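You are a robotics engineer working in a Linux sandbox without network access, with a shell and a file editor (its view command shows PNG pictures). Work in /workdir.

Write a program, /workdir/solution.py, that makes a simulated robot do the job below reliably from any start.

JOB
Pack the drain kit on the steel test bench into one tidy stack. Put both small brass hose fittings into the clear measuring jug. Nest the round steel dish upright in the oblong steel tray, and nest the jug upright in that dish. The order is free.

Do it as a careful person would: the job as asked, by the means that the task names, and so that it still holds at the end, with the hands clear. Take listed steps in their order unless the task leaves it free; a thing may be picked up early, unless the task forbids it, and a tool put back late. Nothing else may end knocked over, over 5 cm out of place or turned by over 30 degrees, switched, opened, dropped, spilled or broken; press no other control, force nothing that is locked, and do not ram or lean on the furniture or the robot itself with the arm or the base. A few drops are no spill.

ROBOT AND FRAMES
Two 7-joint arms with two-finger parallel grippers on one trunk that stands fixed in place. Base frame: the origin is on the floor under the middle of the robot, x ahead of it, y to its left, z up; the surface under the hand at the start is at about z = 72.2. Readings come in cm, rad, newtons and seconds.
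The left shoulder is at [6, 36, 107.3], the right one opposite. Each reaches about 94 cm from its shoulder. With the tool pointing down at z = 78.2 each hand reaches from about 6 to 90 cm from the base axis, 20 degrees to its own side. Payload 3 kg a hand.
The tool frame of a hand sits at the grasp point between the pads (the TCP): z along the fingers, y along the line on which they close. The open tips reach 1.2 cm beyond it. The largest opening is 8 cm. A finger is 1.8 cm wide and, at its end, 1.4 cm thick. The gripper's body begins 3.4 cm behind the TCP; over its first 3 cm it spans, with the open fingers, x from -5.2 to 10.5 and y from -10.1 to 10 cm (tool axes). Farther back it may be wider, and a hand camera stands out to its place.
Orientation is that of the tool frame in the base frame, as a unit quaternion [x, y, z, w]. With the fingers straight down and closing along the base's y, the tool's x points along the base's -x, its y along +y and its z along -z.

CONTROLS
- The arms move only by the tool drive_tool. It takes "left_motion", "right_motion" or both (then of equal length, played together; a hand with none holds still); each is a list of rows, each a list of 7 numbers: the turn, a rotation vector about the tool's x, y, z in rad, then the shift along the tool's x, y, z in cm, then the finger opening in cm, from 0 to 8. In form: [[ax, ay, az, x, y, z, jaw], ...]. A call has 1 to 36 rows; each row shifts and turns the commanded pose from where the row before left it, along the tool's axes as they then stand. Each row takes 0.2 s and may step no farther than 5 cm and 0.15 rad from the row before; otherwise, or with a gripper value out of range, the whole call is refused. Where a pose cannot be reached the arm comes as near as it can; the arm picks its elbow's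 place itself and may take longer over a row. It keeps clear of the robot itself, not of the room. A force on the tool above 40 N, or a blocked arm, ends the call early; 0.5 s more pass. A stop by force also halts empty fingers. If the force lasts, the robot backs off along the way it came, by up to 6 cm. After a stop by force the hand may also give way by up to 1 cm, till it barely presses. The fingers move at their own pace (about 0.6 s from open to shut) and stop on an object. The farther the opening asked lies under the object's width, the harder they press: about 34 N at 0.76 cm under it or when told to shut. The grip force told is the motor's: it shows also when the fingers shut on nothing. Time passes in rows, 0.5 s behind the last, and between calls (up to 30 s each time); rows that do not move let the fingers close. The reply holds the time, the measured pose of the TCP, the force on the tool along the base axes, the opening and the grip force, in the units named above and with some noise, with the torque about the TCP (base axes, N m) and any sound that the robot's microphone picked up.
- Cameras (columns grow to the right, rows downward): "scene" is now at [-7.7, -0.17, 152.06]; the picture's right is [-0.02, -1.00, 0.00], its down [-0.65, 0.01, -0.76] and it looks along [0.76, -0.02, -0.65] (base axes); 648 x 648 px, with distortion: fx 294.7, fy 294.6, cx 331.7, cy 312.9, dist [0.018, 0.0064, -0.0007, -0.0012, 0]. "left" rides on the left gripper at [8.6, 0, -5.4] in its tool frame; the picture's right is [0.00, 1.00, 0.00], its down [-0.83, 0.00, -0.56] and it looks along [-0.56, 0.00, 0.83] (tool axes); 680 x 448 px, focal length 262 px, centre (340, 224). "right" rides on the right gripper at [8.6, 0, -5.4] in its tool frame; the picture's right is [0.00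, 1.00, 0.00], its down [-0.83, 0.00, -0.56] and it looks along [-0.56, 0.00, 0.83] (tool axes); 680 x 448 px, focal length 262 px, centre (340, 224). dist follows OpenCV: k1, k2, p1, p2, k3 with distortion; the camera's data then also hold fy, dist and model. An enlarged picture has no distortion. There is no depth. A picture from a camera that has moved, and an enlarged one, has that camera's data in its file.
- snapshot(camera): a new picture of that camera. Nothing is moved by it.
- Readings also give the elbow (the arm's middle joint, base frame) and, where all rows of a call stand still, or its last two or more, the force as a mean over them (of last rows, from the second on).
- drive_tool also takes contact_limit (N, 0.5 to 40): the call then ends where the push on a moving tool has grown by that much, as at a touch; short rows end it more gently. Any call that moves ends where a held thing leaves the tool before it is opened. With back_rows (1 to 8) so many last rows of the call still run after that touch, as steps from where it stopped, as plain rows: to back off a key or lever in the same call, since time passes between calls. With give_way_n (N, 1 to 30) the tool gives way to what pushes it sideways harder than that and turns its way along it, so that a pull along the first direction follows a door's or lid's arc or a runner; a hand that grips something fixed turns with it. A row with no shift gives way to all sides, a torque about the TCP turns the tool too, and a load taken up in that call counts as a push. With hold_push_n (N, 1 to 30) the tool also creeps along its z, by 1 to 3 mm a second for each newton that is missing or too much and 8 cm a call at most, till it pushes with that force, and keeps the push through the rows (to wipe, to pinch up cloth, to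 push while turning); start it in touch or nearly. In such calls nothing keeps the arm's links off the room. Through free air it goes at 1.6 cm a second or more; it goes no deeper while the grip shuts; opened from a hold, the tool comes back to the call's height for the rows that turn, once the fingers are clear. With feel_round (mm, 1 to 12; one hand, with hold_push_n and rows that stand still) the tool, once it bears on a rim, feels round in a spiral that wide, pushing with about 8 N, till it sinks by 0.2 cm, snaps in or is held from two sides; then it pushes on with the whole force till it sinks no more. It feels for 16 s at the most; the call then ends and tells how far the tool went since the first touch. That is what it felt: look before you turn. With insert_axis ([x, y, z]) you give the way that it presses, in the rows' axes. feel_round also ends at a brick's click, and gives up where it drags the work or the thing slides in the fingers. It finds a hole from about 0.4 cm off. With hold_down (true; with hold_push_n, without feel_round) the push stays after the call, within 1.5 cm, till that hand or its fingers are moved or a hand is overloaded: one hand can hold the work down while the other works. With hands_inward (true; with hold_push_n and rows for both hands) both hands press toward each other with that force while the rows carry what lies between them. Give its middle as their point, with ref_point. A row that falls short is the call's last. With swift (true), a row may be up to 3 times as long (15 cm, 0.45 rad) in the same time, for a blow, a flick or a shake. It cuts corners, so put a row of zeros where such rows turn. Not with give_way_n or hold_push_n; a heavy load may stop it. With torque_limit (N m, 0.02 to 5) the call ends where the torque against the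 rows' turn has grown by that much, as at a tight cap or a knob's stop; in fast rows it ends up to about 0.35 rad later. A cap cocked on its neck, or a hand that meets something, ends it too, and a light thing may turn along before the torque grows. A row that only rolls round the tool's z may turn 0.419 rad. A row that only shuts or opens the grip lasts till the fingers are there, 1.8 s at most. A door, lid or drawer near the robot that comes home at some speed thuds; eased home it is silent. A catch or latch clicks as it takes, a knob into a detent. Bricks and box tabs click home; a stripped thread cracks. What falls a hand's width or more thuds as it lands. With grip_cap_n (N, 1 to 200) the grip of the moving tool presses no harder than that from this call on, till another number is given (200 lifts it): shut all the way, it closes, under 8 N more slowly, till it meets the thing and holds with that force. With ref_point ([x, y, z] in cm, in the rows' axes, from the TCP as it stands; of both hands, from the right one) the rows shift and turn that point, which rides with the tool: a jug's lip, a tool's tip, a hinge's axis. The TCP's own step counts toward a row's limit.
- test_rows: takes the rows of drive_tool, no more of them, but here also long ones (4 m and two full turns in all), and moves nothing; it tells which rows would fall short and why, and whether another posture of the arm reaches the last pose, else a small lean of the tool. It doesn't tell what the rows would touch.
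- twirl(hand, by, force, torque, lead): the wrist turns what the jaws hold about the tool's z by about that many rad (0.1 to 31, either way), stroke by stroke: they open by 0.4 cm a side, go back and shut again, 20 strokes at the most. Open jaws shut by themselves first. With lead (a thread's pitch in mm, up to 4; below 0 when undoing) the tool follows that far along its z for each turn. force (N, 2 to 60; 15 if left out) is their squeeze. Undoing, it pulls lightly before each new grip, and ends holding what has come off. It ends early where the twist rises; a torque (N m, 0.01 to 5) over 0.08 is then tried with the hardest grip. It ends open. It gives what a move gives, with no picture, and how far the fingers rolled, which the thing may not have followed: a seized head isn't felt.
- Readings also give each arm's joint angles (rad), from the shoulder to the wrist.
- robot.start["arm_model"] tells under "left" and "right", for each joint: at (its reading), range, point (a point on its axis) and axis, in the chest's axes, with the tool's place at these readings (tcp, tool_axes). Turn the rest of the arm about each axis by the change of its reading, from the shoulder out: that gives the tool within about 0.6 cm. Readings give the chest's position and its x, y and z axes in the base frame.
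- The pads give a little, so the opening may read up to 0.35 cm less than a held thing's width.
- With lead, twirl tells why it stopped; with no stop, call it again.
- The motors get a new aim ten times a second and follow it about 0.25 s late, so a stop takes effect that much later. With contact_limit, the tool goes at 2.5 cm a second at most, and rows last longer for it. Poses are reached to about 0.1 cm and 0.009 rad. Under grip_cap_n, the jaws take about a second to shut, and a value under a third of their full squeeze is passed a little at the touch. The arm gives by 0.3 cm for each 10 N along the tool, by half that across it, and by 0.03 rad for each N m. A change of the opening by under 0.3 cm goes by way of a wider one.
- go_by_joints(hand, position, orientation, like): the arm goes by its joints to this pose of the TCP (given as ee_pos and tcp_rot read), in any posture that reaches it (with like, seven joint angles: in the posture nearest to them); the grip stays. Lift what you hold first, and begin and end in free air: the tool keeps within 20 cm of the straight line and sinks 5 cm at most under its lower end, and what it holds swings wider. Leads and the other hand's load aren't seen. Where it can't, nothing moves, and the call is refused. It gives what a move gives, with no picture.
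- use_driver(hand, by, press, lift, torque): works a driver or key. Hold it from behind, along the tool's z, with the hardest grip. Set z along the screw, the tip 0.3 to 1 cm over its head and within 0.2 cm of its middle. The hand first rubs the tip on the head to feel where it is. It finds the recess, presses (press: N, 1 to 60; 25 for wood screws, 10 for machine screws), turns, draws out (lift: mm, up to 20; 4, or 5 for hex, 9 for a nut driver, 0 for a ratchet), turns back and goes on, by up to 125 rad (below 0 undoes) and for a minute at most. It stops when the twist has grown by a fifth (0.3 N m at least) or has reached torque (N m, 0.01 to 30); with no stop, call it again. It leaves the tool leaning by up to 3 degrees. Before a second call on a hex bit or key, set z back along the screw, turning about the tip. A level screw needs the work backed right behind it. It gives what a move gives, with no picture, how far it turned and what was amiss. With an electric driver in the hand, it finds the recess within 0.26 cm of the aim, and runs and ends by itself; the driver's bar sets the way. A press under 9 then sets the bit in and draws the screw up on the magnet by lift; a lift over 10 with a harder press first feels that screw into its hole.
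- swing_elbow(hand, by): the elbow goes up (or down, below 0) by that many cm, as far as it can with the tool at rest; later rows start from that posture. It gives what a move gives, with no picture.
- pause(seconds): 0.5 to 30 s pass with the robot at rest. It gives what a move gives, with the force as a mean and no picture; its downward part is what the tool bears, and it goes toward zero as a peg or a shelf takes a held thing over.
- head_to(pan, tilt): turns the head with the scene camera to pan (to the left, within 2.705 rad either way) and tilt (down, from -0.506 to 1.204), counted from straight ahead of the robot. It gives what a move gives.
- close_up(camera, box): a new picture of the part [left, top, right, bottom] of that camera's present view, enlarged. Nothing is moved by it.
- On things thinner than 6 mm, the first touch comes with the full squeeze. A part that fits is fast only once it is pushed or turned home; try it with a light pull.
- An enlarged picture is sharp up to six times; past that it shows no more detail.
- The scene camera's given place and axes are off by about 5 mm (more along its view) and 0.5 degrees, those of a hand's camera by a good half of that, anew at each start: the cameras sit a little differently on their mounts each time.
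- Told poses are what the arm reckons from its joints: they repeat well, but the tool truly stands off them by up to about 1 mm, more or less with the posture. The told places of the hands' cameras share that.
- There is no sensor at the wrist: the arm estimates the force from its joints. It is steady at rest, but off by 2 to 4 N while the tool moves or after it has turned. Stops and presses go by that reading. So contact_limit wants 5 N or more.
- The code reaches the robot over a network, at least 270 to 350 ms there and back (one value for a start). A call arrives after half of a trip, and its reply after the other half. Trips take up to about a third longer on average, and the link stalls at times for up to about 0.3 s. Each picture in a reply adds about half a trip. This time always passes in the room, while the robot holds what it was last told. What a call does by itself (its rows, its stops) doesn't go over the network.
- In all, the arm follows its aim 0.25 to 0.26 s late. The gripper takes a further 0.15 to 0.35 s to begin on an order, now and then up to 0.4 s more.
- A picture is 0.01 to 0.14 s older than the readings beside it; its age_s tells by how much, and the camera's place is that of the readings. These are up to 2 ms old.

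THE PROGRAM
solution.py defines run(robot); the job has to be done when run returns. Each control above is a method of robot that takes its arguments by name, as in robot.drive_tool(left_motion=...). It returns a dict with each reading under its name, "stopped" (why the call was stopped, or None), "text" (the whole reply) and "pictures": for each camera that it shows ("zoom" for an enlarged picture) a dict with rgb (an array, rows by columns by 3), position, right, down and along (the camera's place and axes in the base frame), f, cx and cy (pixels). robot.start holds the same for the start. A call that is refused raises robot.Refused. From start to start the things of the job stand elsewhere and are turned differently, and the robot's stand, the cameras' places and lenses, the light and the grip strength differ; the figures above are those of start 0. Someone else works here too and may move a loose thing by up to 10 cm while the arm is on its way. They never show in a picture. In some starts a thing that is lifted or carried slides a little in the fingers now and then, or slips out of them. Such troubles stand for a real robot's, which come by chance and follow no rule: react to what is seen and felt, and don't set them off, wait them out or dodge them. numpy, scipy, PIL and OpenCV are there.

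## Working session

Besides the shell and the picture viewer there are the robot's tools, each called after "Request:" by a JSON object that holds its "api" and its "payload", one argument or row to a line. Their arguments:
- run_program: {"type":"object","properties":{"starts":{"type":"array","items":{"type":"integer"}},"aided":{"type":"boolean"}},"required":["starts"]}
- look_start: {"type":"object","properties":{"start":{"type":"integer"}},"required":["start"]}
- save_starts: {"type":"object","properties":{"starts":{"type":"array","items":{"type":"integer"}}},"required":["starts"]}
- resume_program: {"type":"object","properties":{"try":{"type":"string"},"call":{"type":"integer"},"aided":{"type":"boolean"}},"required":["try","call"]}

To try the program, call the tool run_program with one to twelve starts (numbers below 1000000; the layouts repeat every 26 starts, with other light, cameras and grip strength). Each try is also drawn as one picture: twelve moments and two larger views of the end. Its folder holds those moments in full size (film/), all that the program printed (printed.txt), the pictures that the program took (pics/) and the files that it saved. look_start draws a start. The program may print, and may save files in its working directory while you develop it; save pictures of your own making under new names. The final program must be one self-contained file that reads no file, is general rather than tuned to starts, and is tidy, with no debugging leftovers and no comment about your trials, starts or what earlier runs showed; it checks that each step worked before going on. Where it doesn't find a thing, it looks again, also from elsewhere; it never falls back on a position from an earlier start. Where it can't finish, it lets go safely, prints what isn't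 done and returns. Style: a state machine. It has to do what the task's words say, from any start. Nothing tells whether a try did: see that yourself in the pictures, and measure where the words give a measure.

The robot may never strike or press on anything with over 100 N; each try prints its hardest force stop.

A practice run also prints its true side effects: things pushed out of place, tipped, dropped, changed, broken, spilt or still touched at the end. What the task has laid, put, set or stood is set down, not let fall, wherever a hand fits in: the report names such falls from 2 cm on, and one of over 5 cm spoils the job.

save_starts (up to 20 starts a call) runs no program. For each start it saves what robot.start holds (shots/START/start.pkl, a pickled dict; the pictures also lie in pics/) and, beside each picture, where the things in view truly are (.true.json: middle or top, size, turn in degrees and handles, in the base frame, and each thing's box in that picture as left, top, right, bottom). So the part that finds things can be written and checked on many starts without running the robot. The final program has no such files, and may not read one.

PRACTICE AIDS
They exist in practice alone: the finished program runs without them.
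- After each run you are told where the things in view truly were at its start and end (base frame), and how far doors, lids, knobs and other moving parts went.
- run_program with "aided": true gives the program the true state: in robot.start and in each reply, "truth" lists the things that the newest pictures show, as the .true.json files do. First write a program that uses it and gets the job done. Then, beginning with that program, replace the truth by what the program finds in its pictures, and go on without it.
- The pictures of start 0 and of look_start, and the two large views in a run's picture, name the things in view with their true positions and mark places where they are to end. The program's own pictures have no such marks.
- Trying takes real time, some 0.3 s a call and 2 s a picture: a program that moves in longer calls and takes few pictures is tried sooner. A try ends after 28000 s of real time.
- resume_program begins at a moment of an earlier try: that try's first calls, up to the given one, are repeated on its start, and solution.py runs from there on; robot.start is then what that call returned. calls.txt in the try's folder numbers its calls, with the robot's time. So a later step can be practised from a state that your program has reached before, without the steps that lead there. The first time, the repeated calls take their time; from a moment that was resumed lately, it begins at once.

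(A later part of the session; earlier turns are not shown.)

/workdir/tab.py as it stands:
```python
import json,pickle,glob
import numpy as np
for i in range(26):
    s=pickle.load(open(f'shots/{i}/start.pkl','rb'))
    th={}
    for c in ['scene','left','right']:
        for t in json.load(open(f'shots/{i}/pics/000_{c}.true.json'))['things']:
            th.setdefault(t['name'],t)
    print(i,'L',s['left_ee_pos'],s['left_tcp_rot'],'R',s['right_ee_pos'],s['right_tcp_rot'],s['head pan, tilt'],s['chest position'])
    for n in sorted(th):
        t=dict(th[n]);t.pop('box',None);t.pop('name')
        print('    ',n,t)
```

```bash
cd /workdir; python3 tab.py; cat shots/0/pics/*scene*.true.json | head -150; ls shots/0/pics runs runs/009*
```

```text
0 L [48.37, 23.69, 108.9] [0.0, 1.0, 0.0, 0.0] R [59.09, -17.28, 114.03] [0.0, 1.0, 0.0, 0.0] [-0.021, 0.714] [0.01, 0.0, 107.31]
     brass hose nipple {'centre': [58.5, -46.9, 73.9], 'size': [3.5, 3.0, 3.5], 'yaw': -159.0, 'tilt': 0, 'foot_top_z': [72.2, 75.7]}
     brass hose union {'centre': [60.6, 14.2, 73.7], 'size': [3.9, 3.4, 3.0], 'yaw': 102.0, 'tilt': 0, 'foot_top_z': [72.2, 75.2]}
     drip tray {'top': [83.9, 17.3, 72.6], 'size': [12.4, 17.4], 'yaw': 89.0}
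     jug {'top': [57.0, -8.8, 72.6], 'size': [7.2, 7.2], 'yaw': -86.0}
     measuring jug {'centre': [57.1, -10.3, 79.4], 'size': [17.3, 12.0, 14.5], 'yaw': -86.0, 'tilt': 0, 'foot_top_z': [72.2, 86.7], 'handles': [[57.7, -18.3, 80.2]]}
     parts dish {'top': [80.8, 35.2, 73.6], 'size': [9.4, 9.4], 'yaw': 6.0}
     steel parts dish {'centre': [80.8, 35.2, 74.3], 'size': [15.0, 14.6, 4.2], 'yaw': 6.0, 'tilt': 0, 'foot_top_z': [72.2, 76.4]}
1 L [57.3, 14.2, 111.28] [-0.001, 1.0, 0.0, -0.001] R [54.42, -40.23, 111.23] [0.0, 1.0, 0.0, 0.0] [0.026, 0.833] [0.0, -0.01, 107.29]
     brass hose nipple {'centre': [69.0, -39.7, 73.9], 'size': [3.5, 3.0, 3.5], 'yaw': -22.0, 'tilt': 0, 'foot_top_z': [72.2, 75.7]}
     brass hose union {'centre': [64.9, -5.2, 73.7], 'size': [3.9, 3.4, 3.0], 'yaw': 141.0, 'tilt': 0, 'foot_top_z': [72.2, 75.2]}
     drip tray {'top': [80.0, -8.5, 72.6], 'size': [12.4, 17.4], 'yaw': -90.0}
     jug {'top': [67.0, -25.5, 72.6], 'size': [7.2, 7.2], 'yaw': -90.0}
     measuring jug {'centre': [67.0, -27.0, 79.4], 'size': [17.3, 12.0, 14.5], 'yaw': -90.0, 'tilt': 0, 'foot_top_z': [72.2, 86.7], 'handles': [[67.0, -35.0, 80.2]]}
     motor shaft {'centre': [67.8, -59.4, 83.5], 'moves': 'turns', 'axis': [0.97, 0.24, 0.0], 'pivot': [70.0, -58.8, 83.4], 'now': 0.0, 'shut_open': [0.0, 360.0]}
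     parts dish {'top': [82.3, 13.0, 73.6], 'size': [9.4, 9.4], 'yaw': 83.0}
     steel parts dish {'centre': [82.3, 13.0, 74.3], 'size': [15.0, 14.6, 4.2], 'yaw': 83.0, 'tilt': 0, 'foot_top_z': [72.2, 76.4]}
2 L [58.94, 31.8, 117.03] [0.0, 1.0, 0.0, 0.001] R [63.5, -16.06, 112.41] [0.0, 1.0, 0.0, 0.0] [-0.021, 0.77] [-0.02, 0.01, 107.3]
     brass hose nipple {'centre': [66.0, -37.1, 73.9], 'size': [3.5, 3.0, 3.5], 'yaw': -134.0, 'tilt': 0, 'foot_top_z': [72.2, 75.7]}
     brass hose union {'centre': [62.7, 14.7, 73.7], 'size': [3.9, 3.4, 3.0], 'yaw': 87.0, 'tilt': 0, 'foot_top_z': [72.2, 75.2]}
     drip tray {'top': [91.5, 21.9, 72.6], 'size': [12.4, 17.4], 'yaw': 175.0}
     jug {'top': [67.2, -7.2, 72.6], 'size': [7.2, 7.2], 'yaw': 177.0}
     measuring jug {'centre': [65.7, -7.1, 79.4], 'size': [17.3, 12.0, 14.5], 'yaw': 177.0, 'tilt': 0, 'foot_top_z': [72.2, 86.7], 'handles': [[57.7, -6.7, 80.2]]}
     motor shaft {'centre': [67.8, -39.4, 83.5], 'moves': 'turns', 'axis': [0.97, 0.24, 0.0], 'pivot': [70.0, -38.8, 83.4], 'now': 0.0, 'shut_open': [0.0, 360.0]}
     parts dish {'top': [66.9, 31.7, 73.6], 'size': [9.4, 9.4], 'yaw': -16.0}
     steel parts dish {'centre': [66.9, 31.7, 74.3], 'size': [15.0, 14.6, 4.2], 'yaw': -16.0, 'tilt': 0, 'foot_top_z': [72.2, 76.4]}
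3 L [42.35, 30.15, 110.74] [0.0, 1.0, 0.0, 0.0] R [55.57, -11.32, 117.78] [0.0, 1.0, 0.0, -0.001] [0.07, 1.063] [0.0, 0.02, 107.31]
     black spray gun {'centre': [55.3, -6.8, 73.8], 'size': [22.3, 14.9, 3.2], 'yaw': -80.0, 'tilt': 0, 'foot_top_z': [72.2, 75.4]}
     brass hose nipple {'centre': [42.2, -37.0, 73.9], 'size': [3.5, 3.0, 3.5], 'yaw': 112.0, 'tilt': 0, 'foot_top_z': [72.2, 75.7]}
     brass hose union {'centre': [33.8, 7.3, 73.7], 'size': [3.9, 3.4, 3.0], 'yaw': -125.0, 'tilt': 0, 'foot_top_z': [72.2, 75.2]}
     drip tray {'top': [58.7, 34.8, 72.6], 'size': [12.4, 17.4], 'yaw': 85.0}
     jug {'top': [33.7, -11.1, 72.6], 'size': [7.2, 7.2], 'yaw': -120.0}
     measuring jug {'centre': [33.0, -12.4, 79.4], 'size': [17.3, 12.0, 14.5], 'yaw': -120.0, 'tilt': 0, 'foot_top_z': [72.2, 86.7], 'handles': [[28.9, -19.3, 80.2]]}
     parts dish {'top': [36.9, 34.5, 73.6], 'size': [9.4, 9.4], 'yaw': 110.0}
     steel drip tray {'centre': [58.7, 34.8, 73.9], 'size': [13.0, 18.0, 3.5], 'yaw': 85.0, 'tilt': 0, 'foot_top_z': [72.2, 75.7]}
     steel parts dish {'centre': [36.9, 34.5, 74.3], 'size': [15.0, 14.6, 4.2], 'yaw': 110.0, 'tilt': 0, 'foot_top_z': [72.2, 76.4]}
4 L [48.75, 16.78, 117.44] [0.0, 1.0, 0.0, 0.001] R [62.77, -26.84, 113.64] [0.0, 1.0, 0.0, 0.0] [-0.059, 0.894] [-0.0, 0.0, 107.3]
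     brass hose nipple {'centre': [71.0, -39.3, 73.9], 'size': [3.5, 3.0, 3.5], 'yaw': -87.0, 'tilt': 0, 'foot_top_z': [72.2, 75.7]}
     brass hose union {'centre': [62.0, -4.8, 73.7], 'size': [3.9, 3.4, 3.0], 'yaw': -90.0, 'tilt': 0, 'foot_top_z': [72.2, 75.2]}
     drip tray {'top': [90.4, 3.3, 72.6], 'size': [12.4, 17.4], 'yaw': 51.0}
     jug {'top': [62.3, -27.2, 72.6], 'size': [7.2, 7.2], 'yaw': 86.0}
     measuring jug {'centre': [62.4, -25.8, 79.4], 'size': [17.3, 12.0, 14.5], 'yaw': 86.0, 'tilt': 0, 'foot_top_z': [72.2, 86.7], 'handles': [[63.0, -17.7, 80.2]]}
     motor shaft {'centre': [67.8, -54.4, 83.5], 'moves': 'turns', 'axis': [0.97, 0.24, 0.0], 'pivot': [70.0, -53.8, 83.4], 'now': 0.0, 'shut_open': [0.0, 360.0]}
     parts dish {'top': [86.8, 26.9, 73.6], 'size': [9.4, 9.4], 'yaw': -5.0}
     steel parts dish {'centre': [86.8, 26.9, 74.3], 'size': [15.0, 14.6, 4.2], 'yaw': -5.0, 'tilt': 0, 'foot_top_z': [72.2, 76.4]}
5 L [58.76, 37.39, 118.01] [0.0, 1.0, 0.0, 0.0] R [64.58, -17.31, 117.4] [0.0, 1.0, 0.0, 0.0] [-0.082, 0.799] [-0.01, 0.01, 107.3]
     brass hose nipple {'centre': [57.5, -26.4, 73.9], 'size': [3.5, 3.0, 3.5], 'yaw': 133.0, 'tilt': 0, 'foot_top_z': [72.2, 75.7]}
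     brass hose union {'centre': [50.6, 14.9, 73.7], 'size': [3.9, 3.4, 3.0], 'yaw': 129.0, 'tilt': 0, 'foot_top_z': [72.2, 75.2]}
     drip tray {'top': [65.5, 14.0, 72.6], 'size': [12.4, 17.4], 'yaw': 73.0}
     drive isolator {'centre': [98.6, 8.9, 120.9], 'handles': [[98.0, 8.9, 120.9]], 'moves': 'turns', 'axis': [1.0, 0.0, 0.0], 'pivot': [99.7, 8.9, 120.9], 'now': 0.0, 'shut_open': [0.0, 90.0]}
     jug {'top': [57.0, -4.3, 72.6], 'size': [7.2, 7.2], 'yaw': -90.0}
     measuring jug {'centre': [57.0, -5.8, 79.4], 'size': [17.3, 12.0, 14.5], 'yaw': -90.0, 'tilt': 0, 'foot_top_z': [72.2, 86.7], 'handles': [[57.0, -13.8, 80.2]]}
     motor shaft {'centre': [57.8, -39.4, 83.5], 'moves': 'turns', 'axis': [0.97, 0.24, 0.0], 'pivot': [60.0, -38.8, 83.4], 'now': 0.0, 'shut_open': [0.0, 360.0]}
     parts dish {'top': [81.3, 39.2, 73.6], 'size': [9.4, 9.4], 'yaw': -55.0}
     speed dial of the drive {'centre': [97.5, -39.6, 113.9], 'handles': [[97.3, -39.6, 113.9]], 'moves': 'turns', 'axis': [1.0, 0.0, 0.0], 'pivot': [98.3, -39.6, 113.9], 'now': 0.0, 'shut_open': [0.0, 240.0]}
     steel parts dish {'centre': [81.3, 39.2, 74.3], 'size': [15.0, 14.6, 4.2], 'yaw': -55.0, 'tilt': 0, 'foot_top_z': [72.2, 76.4]}
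     stop key of the drive {'centre': [97.5, -41.2, 118.9], 'handles': [[97.0, -41.2, 118.9]], 'moves': 'slides', 'axis': [1.0, 0.0, 0.0], 'now': -0.0, 'shut_open': [0.0, 0.4]}
6 L [51.16, 32.05, 113.63] [0.0, 1.0, 0.0, -0.001] R [49.16, -21.41, 116.01] [0.001, 1.0, 0.0, 0.0] [-0.012, 0.993] [-0.01, -0.01, 107.3]
     brass hose nipple {'centre': [67.3, -35.3, 73.9], 'size': [3.5, 3.0, 3.5], 'yaw': 43.0, 'tilt': 0, 'foot_top_z': [72.2, 75.7]}
     brass hose union {'centre': [52.4, 15.0, 73.7], 'size': [3.9, 3.4, 3.0], 'yaw': 179.0, 'tilt': 0, 'foot_top_z': [72.2, 75.2]}
     drip tray {'top': [81.6, 16.3, 72.6], 'size': [12.4, 17.4], 'yaw': 46.0}
     jug {'top': [51.9, -10.6, 72.6], 'size': [7.2, 7.2], 'yaw': -90.0}
     measuring jug {'centre': [51.9, -12.1, 79.4], 'size': [17.3, 12.0, 14.5], 'yaw': -90.0, 'tilt': 0, 'foot_top_z': [72.2, 86.7], 'handles': [[52.0, -20.1, 80.2]]}
     parts dish {'top': [57.7, 31.2, 73.6], 'size': [9.4, 9.4], 'yaw': -59.0}
     steel parts dish {'centre': [57.7, 31.2, 74.3], 'size': [15.0, 14.6, 4.2], 'yaw': -59.0, 'tilt': 0, 'foot_top_z': [72.2, 76.4]}
7 L [54.15, 21.26, 115.78] [0.0, 1.0, 0.0, 0.0] R [49.96, -20.56, 113.74] [0.0, 1.0, 0.0, 0.0] [0.223, 0.707] [-0.01, 0.02, 107.3]
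     brass hose nipple {'centre': [56.3, -24.6, 73.9], 'size': [3.5, 3.0, 3.5], 'yaw': 149.0, 'tilt': 0, 'foot_top_z': [72.2, 75.7]}
     brass hose union {'centre': [59.6, 5.0, 73.7], 'size': [3.9, 3.4, 3.0], 'yaw': 29.0, 'tilt': 0, 'foot_top_z': [72.2, 75.2]}
     drip tray {'top': [78.4, 5.0, 72.6], 'size': [12.4, 17.4], 'yaw': 103.0}
     jug {'top': [58.5, -12.7, 72.6], 'size': [7.2, 7.2], 'yaw': 88.0}
     measuring jug {'centre': [58.6, -11.3, 79.4], 'size': [17.3, 12.0, 14.5], 'yaw': 88.0, 'tilt': 0, 'foot_top_z': [72.2, 86.7], 'handles': [[58.9, -3.2, 80.2]]}
     parts dish {'top': [75.2, 33.2, 73.6], 'size': [9.4, 9.4], 'yaw': -30.0}
     steel parts dish {'centre': [75.2, 33.2, 74.3], 'size': [15.0, 14.6, 4.2], 'yaw': -30.0, 'tilt': 0, 'foot_top_z': [72.2, 76.4]}
8 L [52.55, 16.33, 117.16] [0.0, 1.0, 0.0, 0.0] R [50.67, -31.25, 112.94] [-0.001, 1.0, -0.001, 0.0] [-0.15, 0.675] [0.0, -0.01, 107.29]
     brass hose nipple {'centre': [47.5, -46.1, 73.9], 'size': [3.5, 3.0, 3.5], 'yaw': -98.0, 'tilt': 0, 'foot_top_z': [72.2, 75.7]}
     brass hose union {'centre': [67.0, -5.7, 73.7], 'size': [3.9, 3.4, 3.0], 'yaw': 65.0, 'tilt': 0, 'foot_top_z': [72.2, 75.2]}
     drip tray {'top': [83.9, 0.0, 72.6], 'size': [12.4, 17.4], 'yaw': 133.0}
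     jug {'top': [52.3, -19.5, 72.6], 'size': [7.2, 7.2], 'yaw': -101.0}
     measuring jug {'centre': [52.0, -20.9, 79.4], 'size': [17.3, 12.0, 14.5], 'yaw': -101.0, 'tilt': 0, 'foot_top_z': [72.2, 86.7], 'handles': [[50.5, -28.8, 80.2]]}
     motor shaft {'centre': [57.8, -59.4, 83.5], 'moves': 'turns', 'axis': [0.97, 0.24, 0.0], 'pivot': [60.0, -58.8, 83.4], 'now': 0.0, 'shut_open': [0.0, 360.0]}
     parts dish {'top': [52.2, 8.4, 73.6], 'size': [9.4, 9.4], 'yaw': 170.0}
     steel parts dish {'centre': [52.2, 8.4, 74.3], 'size': [15.0, 14.6, 4.2], 'yaw': 170.0, 'tilt': 0, 'foot_top_z': [72.2, 76.4]}
9 L [46.81, 30.77, 110.14] [0.001, 1.0, 0.001, -0.002] R [62.12, -7.4, 113.28] [0.0, 1.0, 0.0, 0.0] [0.098, 0.759] [0.0, 0.0, 107.3]
     brass hose nipple {'centre': [55.3, -36.4, 73.9], 'size': [3.5, 3.0, 3.5], 'yaw': -104.0, 'tilt': 0, 'foot_top_z': [72.2, 75.7]}
     brass hose union {'centre': [60.0, 19.9, 73.7], 'size': [3.9, 3.4, 3.0], 'yaw': -145.0, 'tilt': 0, 'foot_top_z': [72.2, 75.2]}
     drip tray {'top': [84.1, 28.0, 72.6], 'size': [12.4, 17.4], 'yaw': -13.0}
     drive isolator {'centre': [103.6, -1.1, 120.9], 'handles': [[102.9, -1.1, 120.9]], 'moves': 'turns', 'axis': [1.0, 0.0, 0.0], 'pivot': [104.6, -1.1, 120.9], 'now': 0.0, 'shut_open': [0.0, 90.0]}
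     jug {'top': [57.4, -1.2, 72.6], 'size': [7.2, 7.2], 'yaw': -35.0}
     measuring jug {'centre': [58.6, -2.1, 79.4], 'size': [17.3, 12.0, 14.5], 'yaw': -35.0, 'tilt': 0, 'foot_top_z': [72.2, 86.7], 'handles': [[65.2, -6.7, 80.2]]}
     parts dish {'top': [58.6, 42.3, 73.6], 'size': [9.4, 9.4], 'yaw': 34.0}
     steel parts dish {'centre': [58.6, 42.3, 74.3], 'size': [15.0, 14.6, 4.2], 'yaw': 34.0, 'tilt': 0, 'foot_top_z': [72.2, 76.4]}
10 L [55.14, 27.4, 110.15] [0.0, 1.0, 0.0, 0.0] R [61.78, -19.9, 108.78] [-0.001, 1.0, -0.001, 0.001] [0.009, 0.691] [0.01, 0.0, 107.3]
     black spray gun {'centre': [80.3, -17.1, 73.8], 'size': [22.3, 14.9, 3.2], 'yaw': -80.0, 'tilt': 0, 'foot_top_z': [72.2, 75.4]}
     brass hose nipple {'centre': [53.5, -46.8, 73.9], 'size': [3.5, 3.0, 3.5], 'yaw': 111.0, 'tilt': 0, 'foot_top_z': [72.2, 75.7]}
     brass hose union {'centre': [62.6, 8.8, 73.7], 'size': [3.9, 3.4, 3.0], 'yaw': 167.0, 'tilt': 0, 'foot_top_z': [72.2, 75.2]}
     drip tray {'top': [83.1, 14.1, 72.6], 'size': [12.4, 17.4], 'yaw': -67.0}
     jug {'top': [60.2, -10.8, 72.6], 'size': [7.2, 7.2], 'yaw': 93.0}
     measuring jug {'centre': [60.1, -9.4, 79.4], 'size': [17.3, 12.0, 14.5], 'yaw': 93.0, 'tilt': 0, 'foot_top_z': [72.2, 86.7], 'handles': [[59.6, -1.3, 80.2]]}
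     motor shaft {'centre': [62.8, -49.4, 83.5], 'moves': 'turns', 'axis': [0.97, 0.24, 0.0], 'pivot': [65.0, -48.8, 83.4], 'now': 0.0, 'shut_open': [0.0, 360.0]}
     parts dish {'top': [64.7, 42.2, 73.6], 'size': [9.4, 9.4], 'yaw': -37.0}
     steel parts dish {'centre': [64.7, 42.2, 74.3], 'size': [15.0, 14.6, 4.2], 'yaw': -37.0, 'tilt': 0, 'foot_top_z': [72.2, 76.4]}
11 L [49.57, 20.54, 109.41] [-0.001, 1.0, 0.0, 0.0] R [54.67, -17.16, 109.63] [0.0, 1.0, 0.0, 0.0] [0.037, 0.698] [0.01, -0.02, 107.3]
     brass hose nipple {'centre': [53.3, -34.8, 73.9], 'size': [3.5, 3.0, 3.5], 'yaw': -86.0, 'tilt': 0, 'foot_top_z': [72.2, 75.7]}
     brass hose union {'centre': [73.9, 15.9, 73.7], 'size': [3.9, 3.4, 3.0], 'yaw': 51.0, 'tilt': 0, 'foot_top_z': [72.2, 75.2]}
     drip tray {'top': [88.3, 15.8, 72.6], 'size': [12.4, 17.4], 'yaw': 16.0}
     jug {'top': [56.8, -16.5, 72.6], 'size': [7.2, 7.2], 'yaw': 14.0}
     measuring jug {'centre': [58.2, -16.2, 79.4], 'size': [17.3, 12.0, 14.5], 'yaw': 14.0, 'tilt': 0, 'foot_top_z': [72.2, 86.7], 'handles': [[66.0, -14.2, 80.2]]}
     parts dish {'top': [57.0, 25.3, 73.6], 'size': [9.4, 9.4], 'yaw': -7.0}
     steel parts dish {'centre': [57.0, 25.3, 74.3], 'size': [15.0, 14.6, 4.2], 'yaw': -7.0, 'tilt': 0, 'foot_top_z': [72.2, 76.4]}
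12 L [55.96, 30.96, 108.99] [0.001, 1.0, -0.001, 0.001] R [54.49, -12.91, 109.96] [0.0, 1.0, 0.0, 0.0] [0.054, 0.775] [0.01, 0.0, 107.3]
     brass hose nipple {'centre': [60.3, -19.5, 73.9], 'size': [3.5, 3.0, 3.5], 'yaw': -150.0, 'tilt': 0, 'foot_top_z': [72.2, 75.7]}
     brass hose union {'centre': [72.8, 13.3, 73.7], 'size': [3.9, 3.4, 3.0], 'yaw': 175.0, 'tilt': 0, 'foot_top_z': [72.2, 75.2]}
     drip tray {'top': [85.2, 16.6, 72.6], 'size': [12.4, 17.4], 'yaw': 170.0}
     jug {'top': [59.3, -2.9, 72.6], 'size': [7.2, 7.2], 'yaw': -105.0}
     measuring jug {'centre': [58.9, -4.3, 79.4], 'size': [17.3, 12.0, 14.5], 'yaw': -105.0, 'tilt': 0, 'foot_top_z': [72.2, 86.7], 'handles': [[56.9, -12.1, 80.2]]}
     parts dish {'top': [76.8, 39.5, 73.6], 'size': [9.4, 9.4], 'yaw': 74.0}
     steel parts dish {'centre': [76.8, 39.5, 74.3], 'size': [15.0, 14.6, 4.2], 'yaw': 74.0, 'tilt': 0, 'foot_top_z': [72.2, 76.4]}
13 L [49.32, 29.79, 118.73] [0.001, 1.0, 0.001, -0.001] R [55.35, -18.68, 108.83] [0.0, 1.0, 0.0, 0.0] [0.119, 0.895] [0.02, 0.01, 107.3]
     brass hose nipple {'centre': [60.1, -34.0, 73.9], 'size': [3.5, 3.0, 3.5], 'yaw': -142.0, 'tilt': 0, 'foot_top_z': [72.2, 75.7]}
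     brass hose union {'centre': [61.2, 22.4, 73.7], 'size': [3.9, 3.4, 3.0], 'yaw': -180.0, 'tilt': 0, 'foot_top_z': [72.2, 75.2]}
     drip tray {'top': [61.7, 33.9, 72.6], 'size': [12.4, 17.4], 'yaw': 98.0}
     jug {'top': [60.7, -11.3, 72.6], 'size': [7.2, 7.2], 'yaw': 98.0}
     measuring jug {'centre': [60.5, -9.9, 79.4], 'size': [17.3, 12.0, 14.5], 'yaw': 98.0, 'tilt': 0, 'foot_top_z': [72.2, 86.7], 'handles': [[59.4, -1.9, 80.2]]}
     motor shaft {'centre': [62.8, -54.4, 83.5], 'moves': 'turns', 'axis': [0.97, 0.24, 0.0], 'pivot': [65.0, -53.8, 83.4], 'now': 0.0, 'shut_open': [0.0, 360.0]}
     parts dish {'top': [85.7, 40.0, 73.6], 'size': [9.4, 9.4], 'yaw': 103.0}
     steel parts dish {'centre': [85.7, 40.0, 74.3], 'size': [15.0, 14.6, 4.2], 'yaw': 103.0, 'tilt': 0, 'foot_top_z': [72.2, 76.4]}
14 L [52.91, 40.63, 113.32] [0.001, 1.0, 0.0, 0.0] R [41.15, -58.89, 110.05] [-0.001, 1.0, 0.0, -0.001] [0.192, 0.667] [-0.01, -0.02, 107.31]
     brass hose nipple {'centre': [79.5, -19.3, 73.9], 'size': [3.5, 3.0, 3.5], 'yaw': 84.0, 'tilt': 0, 'foot_top_z': [72.2, 75.7]}
     brass hose union {'centre': [69.7, 25.0, 73.7], 'size': [3.9, 3.4, 3.0], 'yaw': 42.0, 'tilt': 0, 'foot_top_z': [72.2, 75.2]}
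     drip tray {'top': [87.5, 24.6, 72.6], 'size': [12.4, 17.4], 'yaw': -71.0}
     jug {'top': [63.3, -11.0, 72.6], 'size': [7.2, 7.2], 'yaw': -63.0}
     measuring jug {'centre': [64.0, -12.3, 79.4], 'size': [17.3, 12.0, 14.5], 'yaw': -63.0, 'tilt': 0, 'foot_top_z': [72.2, 86.7], 'handles': [[67.6, -19.5, 80.2]]}
     motor shaft {'centre': [67.8, -54.4, 83.5], 'moves': 'turns', 'axis': [0.97, 0.24, 0.0], 'pivot': [70.0, -53.8, 83.4], 'now': 0.0, 'shut_open': [0.0, 360.0]}
     parts dish {'top': [66.9, 39.4, 73.6], 'size': [9.4, 9.4], 'yaw': 10.0}
     steel parts dish {'centre': [66.9, 39.4, 74.3], 'size': [15.0, 14.6, 4.2], 'yaw': 10.0, 'tilt': 0, 'foot_top_z': [72.2, 76.4]}
15 L [46.0, 25.73, 108.94] [-0.001, 1.0, -0.001, -0.001] R [50.73, -15.59, 112.75] [0.0, 1.0, 0.0, 0.0] [-0.091, 0.897] [0.01, 0.0, 107.31]
     brass hose nipple {'centre': [62.0, -32.4, 73.9], 'size': [3.5, 3.0, 3.5], 'yaw': 116.0, 'tilt': 0, 'foot_top_z': [72.2, 75.7]}
     brass hose union {'centre': [70.0, 12.4, 73.7], 'size': [3.9, 3.4, 3.0], 'yaw': -25.0, 'tilt': 0, 'foot_top_z': [72.2, 75.2]}
     drip tray {'top': [85.2, 17.1, 72.6], 'size': [12.4, 17.4], 'yaw': -88.0}
     jug {'top': [67.0, -2.9, 72.6], 'size': [7.2, 7.2], 'yaw': -90.0}
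     measuring jug {'centre': [67.0, -4.4, 79.4], 'size': [17.3, 12.0, 14.5], 'yaw': -90.0, 'tilt': 0, 'foot_top_z': [72.2, 86.7], 'handles': [[67.0, -12.4, 80.2]]}
     parts dish {'top': [89.6, 33.8, 73.6], 'size': [9.4, 9.4], 'yaw': 177.0}
     steel parts dish {'centre': [89.6, 33.8, 74.3], 'size': [15.0, 14.6, 4.2], 'yaw': 177.0, 'tilt': 0, 'foot_top_z': [72.2, 76.4]}
16 L [46.91, 49.3, 110.46] [0.0, 1.0, 0.0, 0.0] R [33.24, 5.25, 118.28] [0.001, 1.0, 0.0, 0.0] [0.609, 0.902] [-0.01, -0.0, 107.31]
     black filter housing {'centre': [72.1, 60.3, 76.6], 'size': [10.6, 8.2, 8.8], 'yaw': -45.0, 'tilt': 0, 'foot_top_z': [72.2, 80.9]}
     black spray gun {'centre': [64.1, 44.6, 73.8], 'size': [22.3, 14.9, 3.2], 'yaw': -35.0, 'tilt': 0, 'foot_top_z': [72.2, 75.4]}
     brass hose nipple {'centre': [75.2, 7.8, 73.9], 'size': [3.5, 3.0, 3.5], 'yaw': -75.0, 'tilt': 0, 'foot_top_z': [72.2, 75.7]}
     brass hose union {'centre': [33.0, 48.3, 73.7], 'size': [3.9, 3.4, 3.0], 'yaw': -112.0, 'tilt': 0, 'foot_top_z': [72.2, 75.2]}
     drip tray {'top': [41.4, 62.8, 72.6], 'size': [12.4, 17.4], 'yaw': 151.0}
     jug {'top': [46.4, 36.5, 72.6], 'size': [7.2, 7.2], 'yaw': -45.0}
     measuring jug {'centre': [47.4, 35.5, 79.4], 'size': [17.3, 12.0, 14.5], 'yaw': -45.0, 'tilt': 0, 'foot_top_z': [72.2, 86.7], 'handles': [[53.1, 29.8, 80.2]]}
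     steel drip tray {'centre': [41.4, 62.8, 73.9], 'size': [13.0, 18.0, 3.5], 'yaw': 151.0, 'tilt': 0, 'foot_top_z': [72.2, 75.7]}
     steel parts dish {'centre': [25.1, 75.2, 74.3], 'size': [15.0, 14.6, 4.2], 'yaw': -77.0, 'tilt': 0, 'foot_top_z': [72.2, 76.4]}
17 L [51.18, 34.64, 109.36] [0.0, 1.0, 0.0, 0.0] R [65.67, -10.22, 113.72] [-0.001, 1.0, 0.0, 0.001] [0.141, 0.661] [-0.01, 0.01, 107.3]
     black spray gun {'centre': [75.3, -1.8, 73.8], 'size': [22.3, 14.9, 3.2], 'yaw': -80.0, 'tilt': 0, 'foot_top_z': [72.2, 75.4]}
     brass hose nipple {'centre': [49.8, -38.2, 73.9], 'size': [3.5, 3.0, 3.5], 'yaw': 106.0, 'tilt': 0, 'foot_top_z': [72.2, 75.7]}
     brass hose union {'centre': [53.3, 20.8, 73.7], 'size': [3.9, 3.4, 3.0], 'yaw': 85.0, 'tilt': 0, 'foot_top_z': [72.2, 75.2]}
     drip tray {'top': [81.4, 26.3, 72.6], 'size': [12.4, 17.4], 'yaw': 112.0}
     jug {'top': [53.0, -3.7, 72.6], 'size': [7.2, 7.2], 'yaw': -50.0}
     measuring jug {'centre': [53.9, -4.8, 79.4], 'size': [17.3, 12.0, 14.5], 'yaw': -50.0, 'tilt': 0, 'foot_top_z': [72.2, 86.7], 'handles': [[59.2, -10.9, 80.2]]}
     parts dish {'top': [54.5, 39.2, 73.6], 'size': [9.4, 9.4], 'yaw': 15.0}
     steel parts dish {'centre': [54.5, 39.2, 74.3], 'size': [15.0, 14.6, 4.2], 'yaw': 15.0, 'tilt': 0, 'foot_top_z': [72.2, 76.4]}
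18 L [58.93, 22.73, 113.29] [-0.001, 1.0, 0.0, 0.0] R [55.62, -27.09, 116.95] [0.0, 1.0, 0.0, 0.0] [-0.019, 0.773] [-0.01, -0.01, 107.31]
     brass hose nipple {'centre': [59.5, -37.4, 73.9], 'size': [3.5, 3.0, 3.5], 'yaw': -137.0, 'tilt': 0, 'foot_top_z': [72.2, 75.7]}
     brass hose union {'centre': [61.1, 6.9, 73.7], 'size': [3.9, 3.4, 3.0], 'yaw': 85.0, 'tilt': 0, 'foot_top_z': [72.2, 75.2]}
     drip tray {'top': [85.7, 25.6, 72.6], 'size': [12.4, 17.4], 'yaw': -64.0}
     jug {'top': [62.0, -8.5, 72.6], 'size': [7.2, 7.2], 'yaw': -90.0}
     measuring jug {'centre': [62.0, -10.0, 79.4], 'size': [17.3, 12.0, 14.5], 'yaw': -90.0, 'tilt': 0, 'foot_top_z': [72.2, 86.7], 'handles': [[62.0, -18.0, 80.2]]}
     parts dish {'top': [64.2, 20.8, 73.6], 'size': [9.4, 9.4], 'yaw': -178.0}
     steel parts dish {'centre': [64.2, 20.8, 74.3], 'size': [15.0, 14.6, 4.2], 'yaw': -178.0, 'tilt': 0, 'foot_top_z': [72.2, 76.4]}
19 L [50.72, 21.66, 110.78] [0.0, 1.0, 0.0, 0.001] R [62.1, -15.42, 117.38] [0.0, 1.0, 0.0, 0.0] [-0.063, 0.777] [-0.01, -0.02, 107.3]
     brass hose nipple {'centre': [55.0, -48.3, 73.9], 'size': [3.5, 3.0, 3.5], 'yaw': -117.0, 'tilt': 0, 'foot_top_z': [72.2, 75.7]}
     brass hose union {'centre': [62.4, 11.7, 73.7], 'size': [3.9, 3.4, 3.0], 'yaw': 3.0, 'tilt': 0, 'foot_top_z': [72.2, 75.2]}
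     drip tray {'top': [84.4, 20.0, 72.6], 'size': [12.4, 17.4], 'yaw': 42.0}
     drive isolator {'centre': [103.6, -11.1, 120.9], 'handles': [[102.9, -11.1, 120.9]], 'moves': 'turns', 'axis': [1.0, 0.0, 0.0], 'pivot': [104.6, -11.1, 120.9], 'now': 0.0, 'shut_open': [0.0, 90.0]}
     jug {'top': [61.5, -7.1, 72.6], 'size': [7.2, 7.2], 'yaw': -173.0}
     measuring jug {'centre': [60.0, -7.3, 79.4], 'size': [17.3, 12.0, 14.5], 'yaw': -173.0, 'tilt': 0, 'foot_top_z': [72.2, 86.7], 'handles': [[52.1, -8.2, 80.2]]}
     parts dish {'top': [58.9, 32.5, 73.6], 'size': [9.4, 9.4], 'yaw': 107.0}
     steel parts dish {'centre': [58.9, 32.5, 74.3], 'size': [15.0, 14.6, 4.2], 'yaw': 107.0, 'tilt': 0, 'foot_top_z': [72.2, 76.4]}
20 L [46.36, 27.82, 109.04] [0.0, 1.0, 0.0, 0.0] R [48.55, -19.81, 110.77] [0.0, 1.0, 0.0, 0.0] [0.169, 0.761] [-0.01, 0.0, 107.29]
     brass hose nipple {'centre': [74.1, -26.7, 73.9], 'size': [3.5, 3.0, 3.5], 'yaw': -35.0, 'tilt': 0, 'foot_top_z': [72.2, 75.7]}
     brass hose union {'centre': [67.0, 14.0, 73.7], 'size': [3.9, 3.4, 3.0], 'yaw': 64.0, 'tilt': 0, 'foot_top_z': [72.2, 75.2]}
     drip tray {'top': [85.0, 12.5, 72.6], 'size': [12.4, 17.4], 'yaw': 81.0}
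     jug {'top': [63.3, -13.5, 72.6], 'size': [7.2, 7.2], 'yaw': 18.0}
     measuring jug {'centre': [64.7, -13.1, 79.4], 'size': [17.3, 12.0, 14.5], 'yaw': 18.0, 'tilt': 0, 'foot_top_z': [72.2, 86.7], 'handles': [[72.3, -10.6, 80.2]]}
     parts dish {'top': [86.3, 31.6, 73.6], 'size': [9.4, 9.4], 'yaw': 19.0}
     steel parts dish {'centre': [86.3, 31.6, 74.3], 'size': [15.0, 14.6, 4.2], 'yaw': 19.0, 'tilt': 0, 'foot_top_z': [72.2, 76.4]}
21 L [46.99, 31.71, 108.61] [0.001, 1.0, 0.0, 0.0] R [57.81, -8.36, 116.85] [0.001, 1.0, 0.0, 0.0] [0.115, 0.892] [-0.01, 0.0, 107.31]
     brass hose nipple {'centre': [52.8, -26.3, 73.9], 'size': [3.5, 3.0, 3.5], 'yaw': 55.0, 'tilt': 0, 'foot_top_z': [72.2, 75.7]}
     brass hose union {'centre': [50.9, 22.3, 73.7], 'size': [3.9, 3.4, 3.0], 'yaw': 44.0, 'tilt': 0, 'foot_top_z': [72.2, 75.2]}
     drip tray {'top': [81.7, 27.0, 72.6], 'size': [12.4, 17.4], 'yaw': -76.0}
     drive isolator {'centre': [98.6, -1.1, 120.9], 'handles': [[97.9, -1.1, 120.9]], 'moves': 'turns', 'axis': [1.0, 0.0, 0.0], 'pivot': [99.6, -1.1, 120.9], 'now': 0.0, 'shut_open': [0.0, 90.0]}
     jug {'top': [56.1, -4.7, 72.6], 'size': [7.2, 7.2], 'yaw': 88.0}
     measuring jug {'centre': [56.1, -3.2, 79.4], 'size': [17.3, 12.0, 14.5], 'yaw': 88.0, 'tilt': 0, 'foot_top_z': [72.2, 86.7], 'handles': [[56.4, 4.8, 80.2]]}
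     parts dish {'top': [55.3, 35.7, 73.6], 'size': [9.4, 9.4], 'yaw': -108.0}
     steel parts dish {'centre': [55.3, 35.7, 74.3], 'size': [15.0, 14.6, 4.2], 'yaw': -108.0, 'tilt': 0, 'foot_top_z': [72.2, 76.4]}
22 L [44.58, 26.19, 115.68] [0.0, 1.0, -0.001, 0.0] R [56.72, -15.74, 111.11] [0.0, 1.0, 0.0, 0.0] [0.101, 0.578] [0.0, -0.01, 107.28]
     brass hose nipple {'centre': [69.1, -29.1, 73.9], 'size': [3.5, 3.0, 3.5], 'yaw': -67.0, 'tilt': 0, 'foot_top_z': [72.2, 75.7]}
     brass hose union {'centre': [62.5, 26.5, 73.7], 'size': [3.9, 3.4, 3.0], 'yaw': 178.0, 'tilt': 0, 'foot_top_z': [72.2, 75.2]}
     drip tray {'top': [80.0, 19.7, 72.6], 'size': [12.4, 17.4], 'yaw': -90.0}
     jug {'top': [64.3, -1.8, 72.6], 'size': [7.2, 7.2], 'yaw': 96.0}
     measuring jug {'centre': [64.1, -0.3, 79.4], 'size': [17.3, 12.0, 14.5], 'yaw': 96.0, 'tilt': 0, 'foot_top_z': [72.2, 86.7], 'handles': [[63.3, 7.6, 80.2]]}
     parts dish {'top': [82.0, 37.9, 73.6], 'size': [9.4, 9.4], 'yaw': -46.0}
     steel parts dish {'centre': [82.0, 37.9, 74.3], 'size': [15.0, 14.6, 4.2], 'yaw': -46.0, 'tilt': 0, 'foot_top_z': [72.2, 76.4]}
23 L [53.25, 30.42, 110.51] [0.0, 1.0, 0.0, 0.0] R [58.97, -24.03, 110.48] [0.0, 1.0, 0.0, 0.0] [-0.044, 0.691] [-0.0, 0.01, 107.29]
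     black filter housing {'centre': [82.0, -11.9, 76.6], 'size': [10.6, 8.2, 8.8], 'yaw': -90.0, 'tilt': 0, 'foot_top_z': [72.2, 80.9]}
     black spray gun {'centre': [65.3, -17.3, 73.8], 'size': [22.3, 14.9, 3.2], 'yaw': -80.0, 'tilt': 0, 'foot_top_z': [72.2, 75.4]}
     brass hose nipple {'centre': [45.2, -49.4, 73.9], 'size': [3.5, 3.0, 3.5], 'yaw': -143.0, 'tilt': 0, 'foot_top_z': [72.2, 75.7]}
     brass hose union {'centre': [47.9, 7.1, 73.7], 'size': [3.9, 3.4, 3.0], 'yaw': 108.0, 'tilt': 0, 'foot_top_z': [72.2, 75.2]}
     drip tray {'top': [71.4, 14.7, 72.6], 'size': [12.4, 17.4], 'yaw': -123.0}
     drive isolator {'centre': [88.6, -1.1, 120.9], 'handles': [[87.9, -1.1, 120.9]], 'moves': 'turns', 'axis': [1.0, 0.0, 0.0], 'pivot': [89.6, -1.1, 120.9], 'now': 0.0, 'shut_open': [0.0, 90.0]}
     jug {'top': [46.4, -15.3, 72.6], 'size': [7.2, 7.2], 'yaw': 106.0}
     measuring jug {'centre': [46.0, -13.9, 79.4], 'size': [17.3, 12.0, 14.5], 'yaw': 106.0, 'tilt': 0, 'foot_top_z': [72.2, 86.7], 'handles': [[43.7, -6.2, 80.2]]}
     motor shaft {'centre': [47.8, -49.4, 83.5], 'moves': 'turns', 'axis': [0.97, 0.24, 0.0], 'pivot': [50.0, -48.8, 83.4], 'now': 0.0, 'shut_open': [0.0, 360.0]}
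     parts dish {'top': [54.3, 38.2, 73.6], 'size': [9.4, 9.4], 'yaw': 49.0}
     steel drip tray {'centre': [71.4, 14.7, 73.9], 'size': [13.0, 18.0, 3.5], 'yaw': -123.0, 'tilt': 0, 'foot_top_z': [72.2, 75.7]}
     steel parts dish {'centre': [54.3, 38.2, 74.3], 'size': [15.0, 14.6, 4.2], 'yaw': 49.0, 'tilt': 0, 'foot_top_z': [72.2, 76.4]}
24 L [62.16, 27.35, 118.58] [0.0, 1.0, 0.0, 0.0] R [58.11, -31.57, 109.53] [0.0, 1.0, 0.001, 0.0] [-0.04, 0.702] [0.0, -0.0, 107.3]
     brass hose nipple {'centre': [59.3, -50.8, 73.9], 'size': [3.5, 3.0, 3.5], 'yaw': -23.0, 'tilt': 0, 'foot_top_z': [72.2, 75.7]}
     brass hose union {'centre': [72.8, 4.3, 73.7], 'size': [3.9, 3.4, 3.0], 'yaw': 87.0, 'tilt': 0, 'foot_top_z': [72.2, 75.2]}
     drip tray {'top': [90.4, 5.1, 72.6], 'size': [12.4, 17.4], 'yaw': -107.0}
     jug {'top': [61.0, -29.4, 72.6], 'size': [7.2, 7.2], 'yaw': 95.0}
     measuring jug {'centre': [60.9, -28.0, 79.4], 'size': [17.3, 12.0, 14.5], 'yaw': 95.0, 'tilt': 0, 'foot_top_z': [72.2, 86.7], 'handles': [[60.2, -19.9, 80.2]]}
     motor shaft {'centre': [67.8, -54.4, 83.5], 'moves': 'turns', 'axis': [0.97, 0.24, 0.0], 'pivot': [70.0, -53.8, 83.4], 'now': 0.0, 'shut_open': [0.0, 360.0]}
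     parts dish {'top': [76.4, 37.4, 73.6], 'size': [9.4, 9.4], 'yaw': -79.0}
     steel parts dish {'centre': [76.4, 37.4, 74.3], 'size': [15.0, 14.6, 4.2], 'yaw': -79.0, 'tilt': 0, 'foot_top_z': [72.2, 76.4]}
25 L [45.75, 30.98, 109.55] [0.0, 1.0, 0.0, 0.0] R [51.79, -10.34, 109.89] [0.001, 1.0, 0.0, 0.0] [-0.077, 0.778] [0.0, -0.01, 107.31]
     brass hose nipple {'centre': [65.1, -23.0, 73.9], 'size': [3.5, 3.0, 3.5], 'yaw': 117.0, 'tilt': 0, 'foot_top_z': [72.2, 75.7]}
     brass hose union {'centre': [56.2, 20.4, 73.7], 'size': [3.9, 3.4, 3.0], 'yaw': -154.0, 'tilt': 0, 'foot_top_z': [72.2, 75.2]}
     drip tray {'top': [82.1, 15.5, 72.6], 'size': [12.4, 17.4], 'yaw': 82.0}
     jug {'top': [56.4, -2.4, 72.6], 'size': [7.2, 7.2], 'yaw': -100.0}
     measuring jug {'centre': [56.2, -3.9, 79.4], 'size': [17.3, 12.0, 14.5], 'yaw': -100.0, 'tilt': 0, 'foot_top_z': [72.2, 86.7], 'handles': [[54.8, -11.8, 80.2]]}
     parts dish {'top': [81.3, 39.7, 73.6], 'size': [9.4, 9.4], 'yaw': 37.0}
     steel parts dish {'centre': [81.3, 39.7, 74.3], 'size': [15.0, 14.6, 4.2], 'yaw': 37.0, 'tilt': 0, 'foot_top_z': [72.2, 76.4]}
{"time_s": 0.0, "things": [{"name": "brass hose nipple", "centre": [58.5, -46.9, 73.9], "size": [3.5, 3.0, 3.5], "yaw": -159.0, "tilt": 0, "foot_top_z": [72.2, 75.7], "box": [455, 352, 466, 363]}, {"name": "jug", "top": [57.0, -8.8, 72.6], "size": [7.2, 7.2], "yaw": -86.0}, {"name": "brass hose union", "centre": [60.6, 14.2, 73.7], "size": [3.9, 3.4, 3.0], "yaw": 102.0, "tilt": 0, "foot_top_z": [72.2, 75.2], "box": [281, 350, 292, 362]}, {"name": "steel parts dish", "centre": [80.8, 35.2, 74.3], "size": [15.0, 14.6, 4.2], "yaw": 6.0, "tilt": 0, "foot_top_z": [72.2, 76.4], "box": [217, 301, 256, 330]}, {"name": "drip tray", "top": [83.9, 17.3, 72.6], "size":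 [12.4, 17.4], "yaw": 89.0}, {"name": "measuring jug", "centre": [57.1, -10.3, 79.4], "size": [17.3, 12.0, 14.5], "yaw": -86.0, "tilt": 0, "foot_top_z": [72.2, 86.7], "handles": [[57.7, -18.3, 80.2]], "box": [331, 324, 384, 377]}, {"name": "parts dish", "top": [80.8, 35.2, 73.6], "size": [9.4, 9.4], "yaw": 6.0}]}runs:
003_start18
004_start23
005_start23
006_start23
007_start23
008_start8
009_start23

runs/009_start23:
calls.txt
end.pkl
film
film.png
j0.pkl
j1.pkl
j2.pkl
j3.pkl
j4.pkl
pics
printed.txt
solution.py

shots/0/pics:
000_left.json
000_left.png
000_left.true.json
000_right.json
000_right.png
000_right.true.json
000_scene.json
000_scene.png
000_scene.true.json
```

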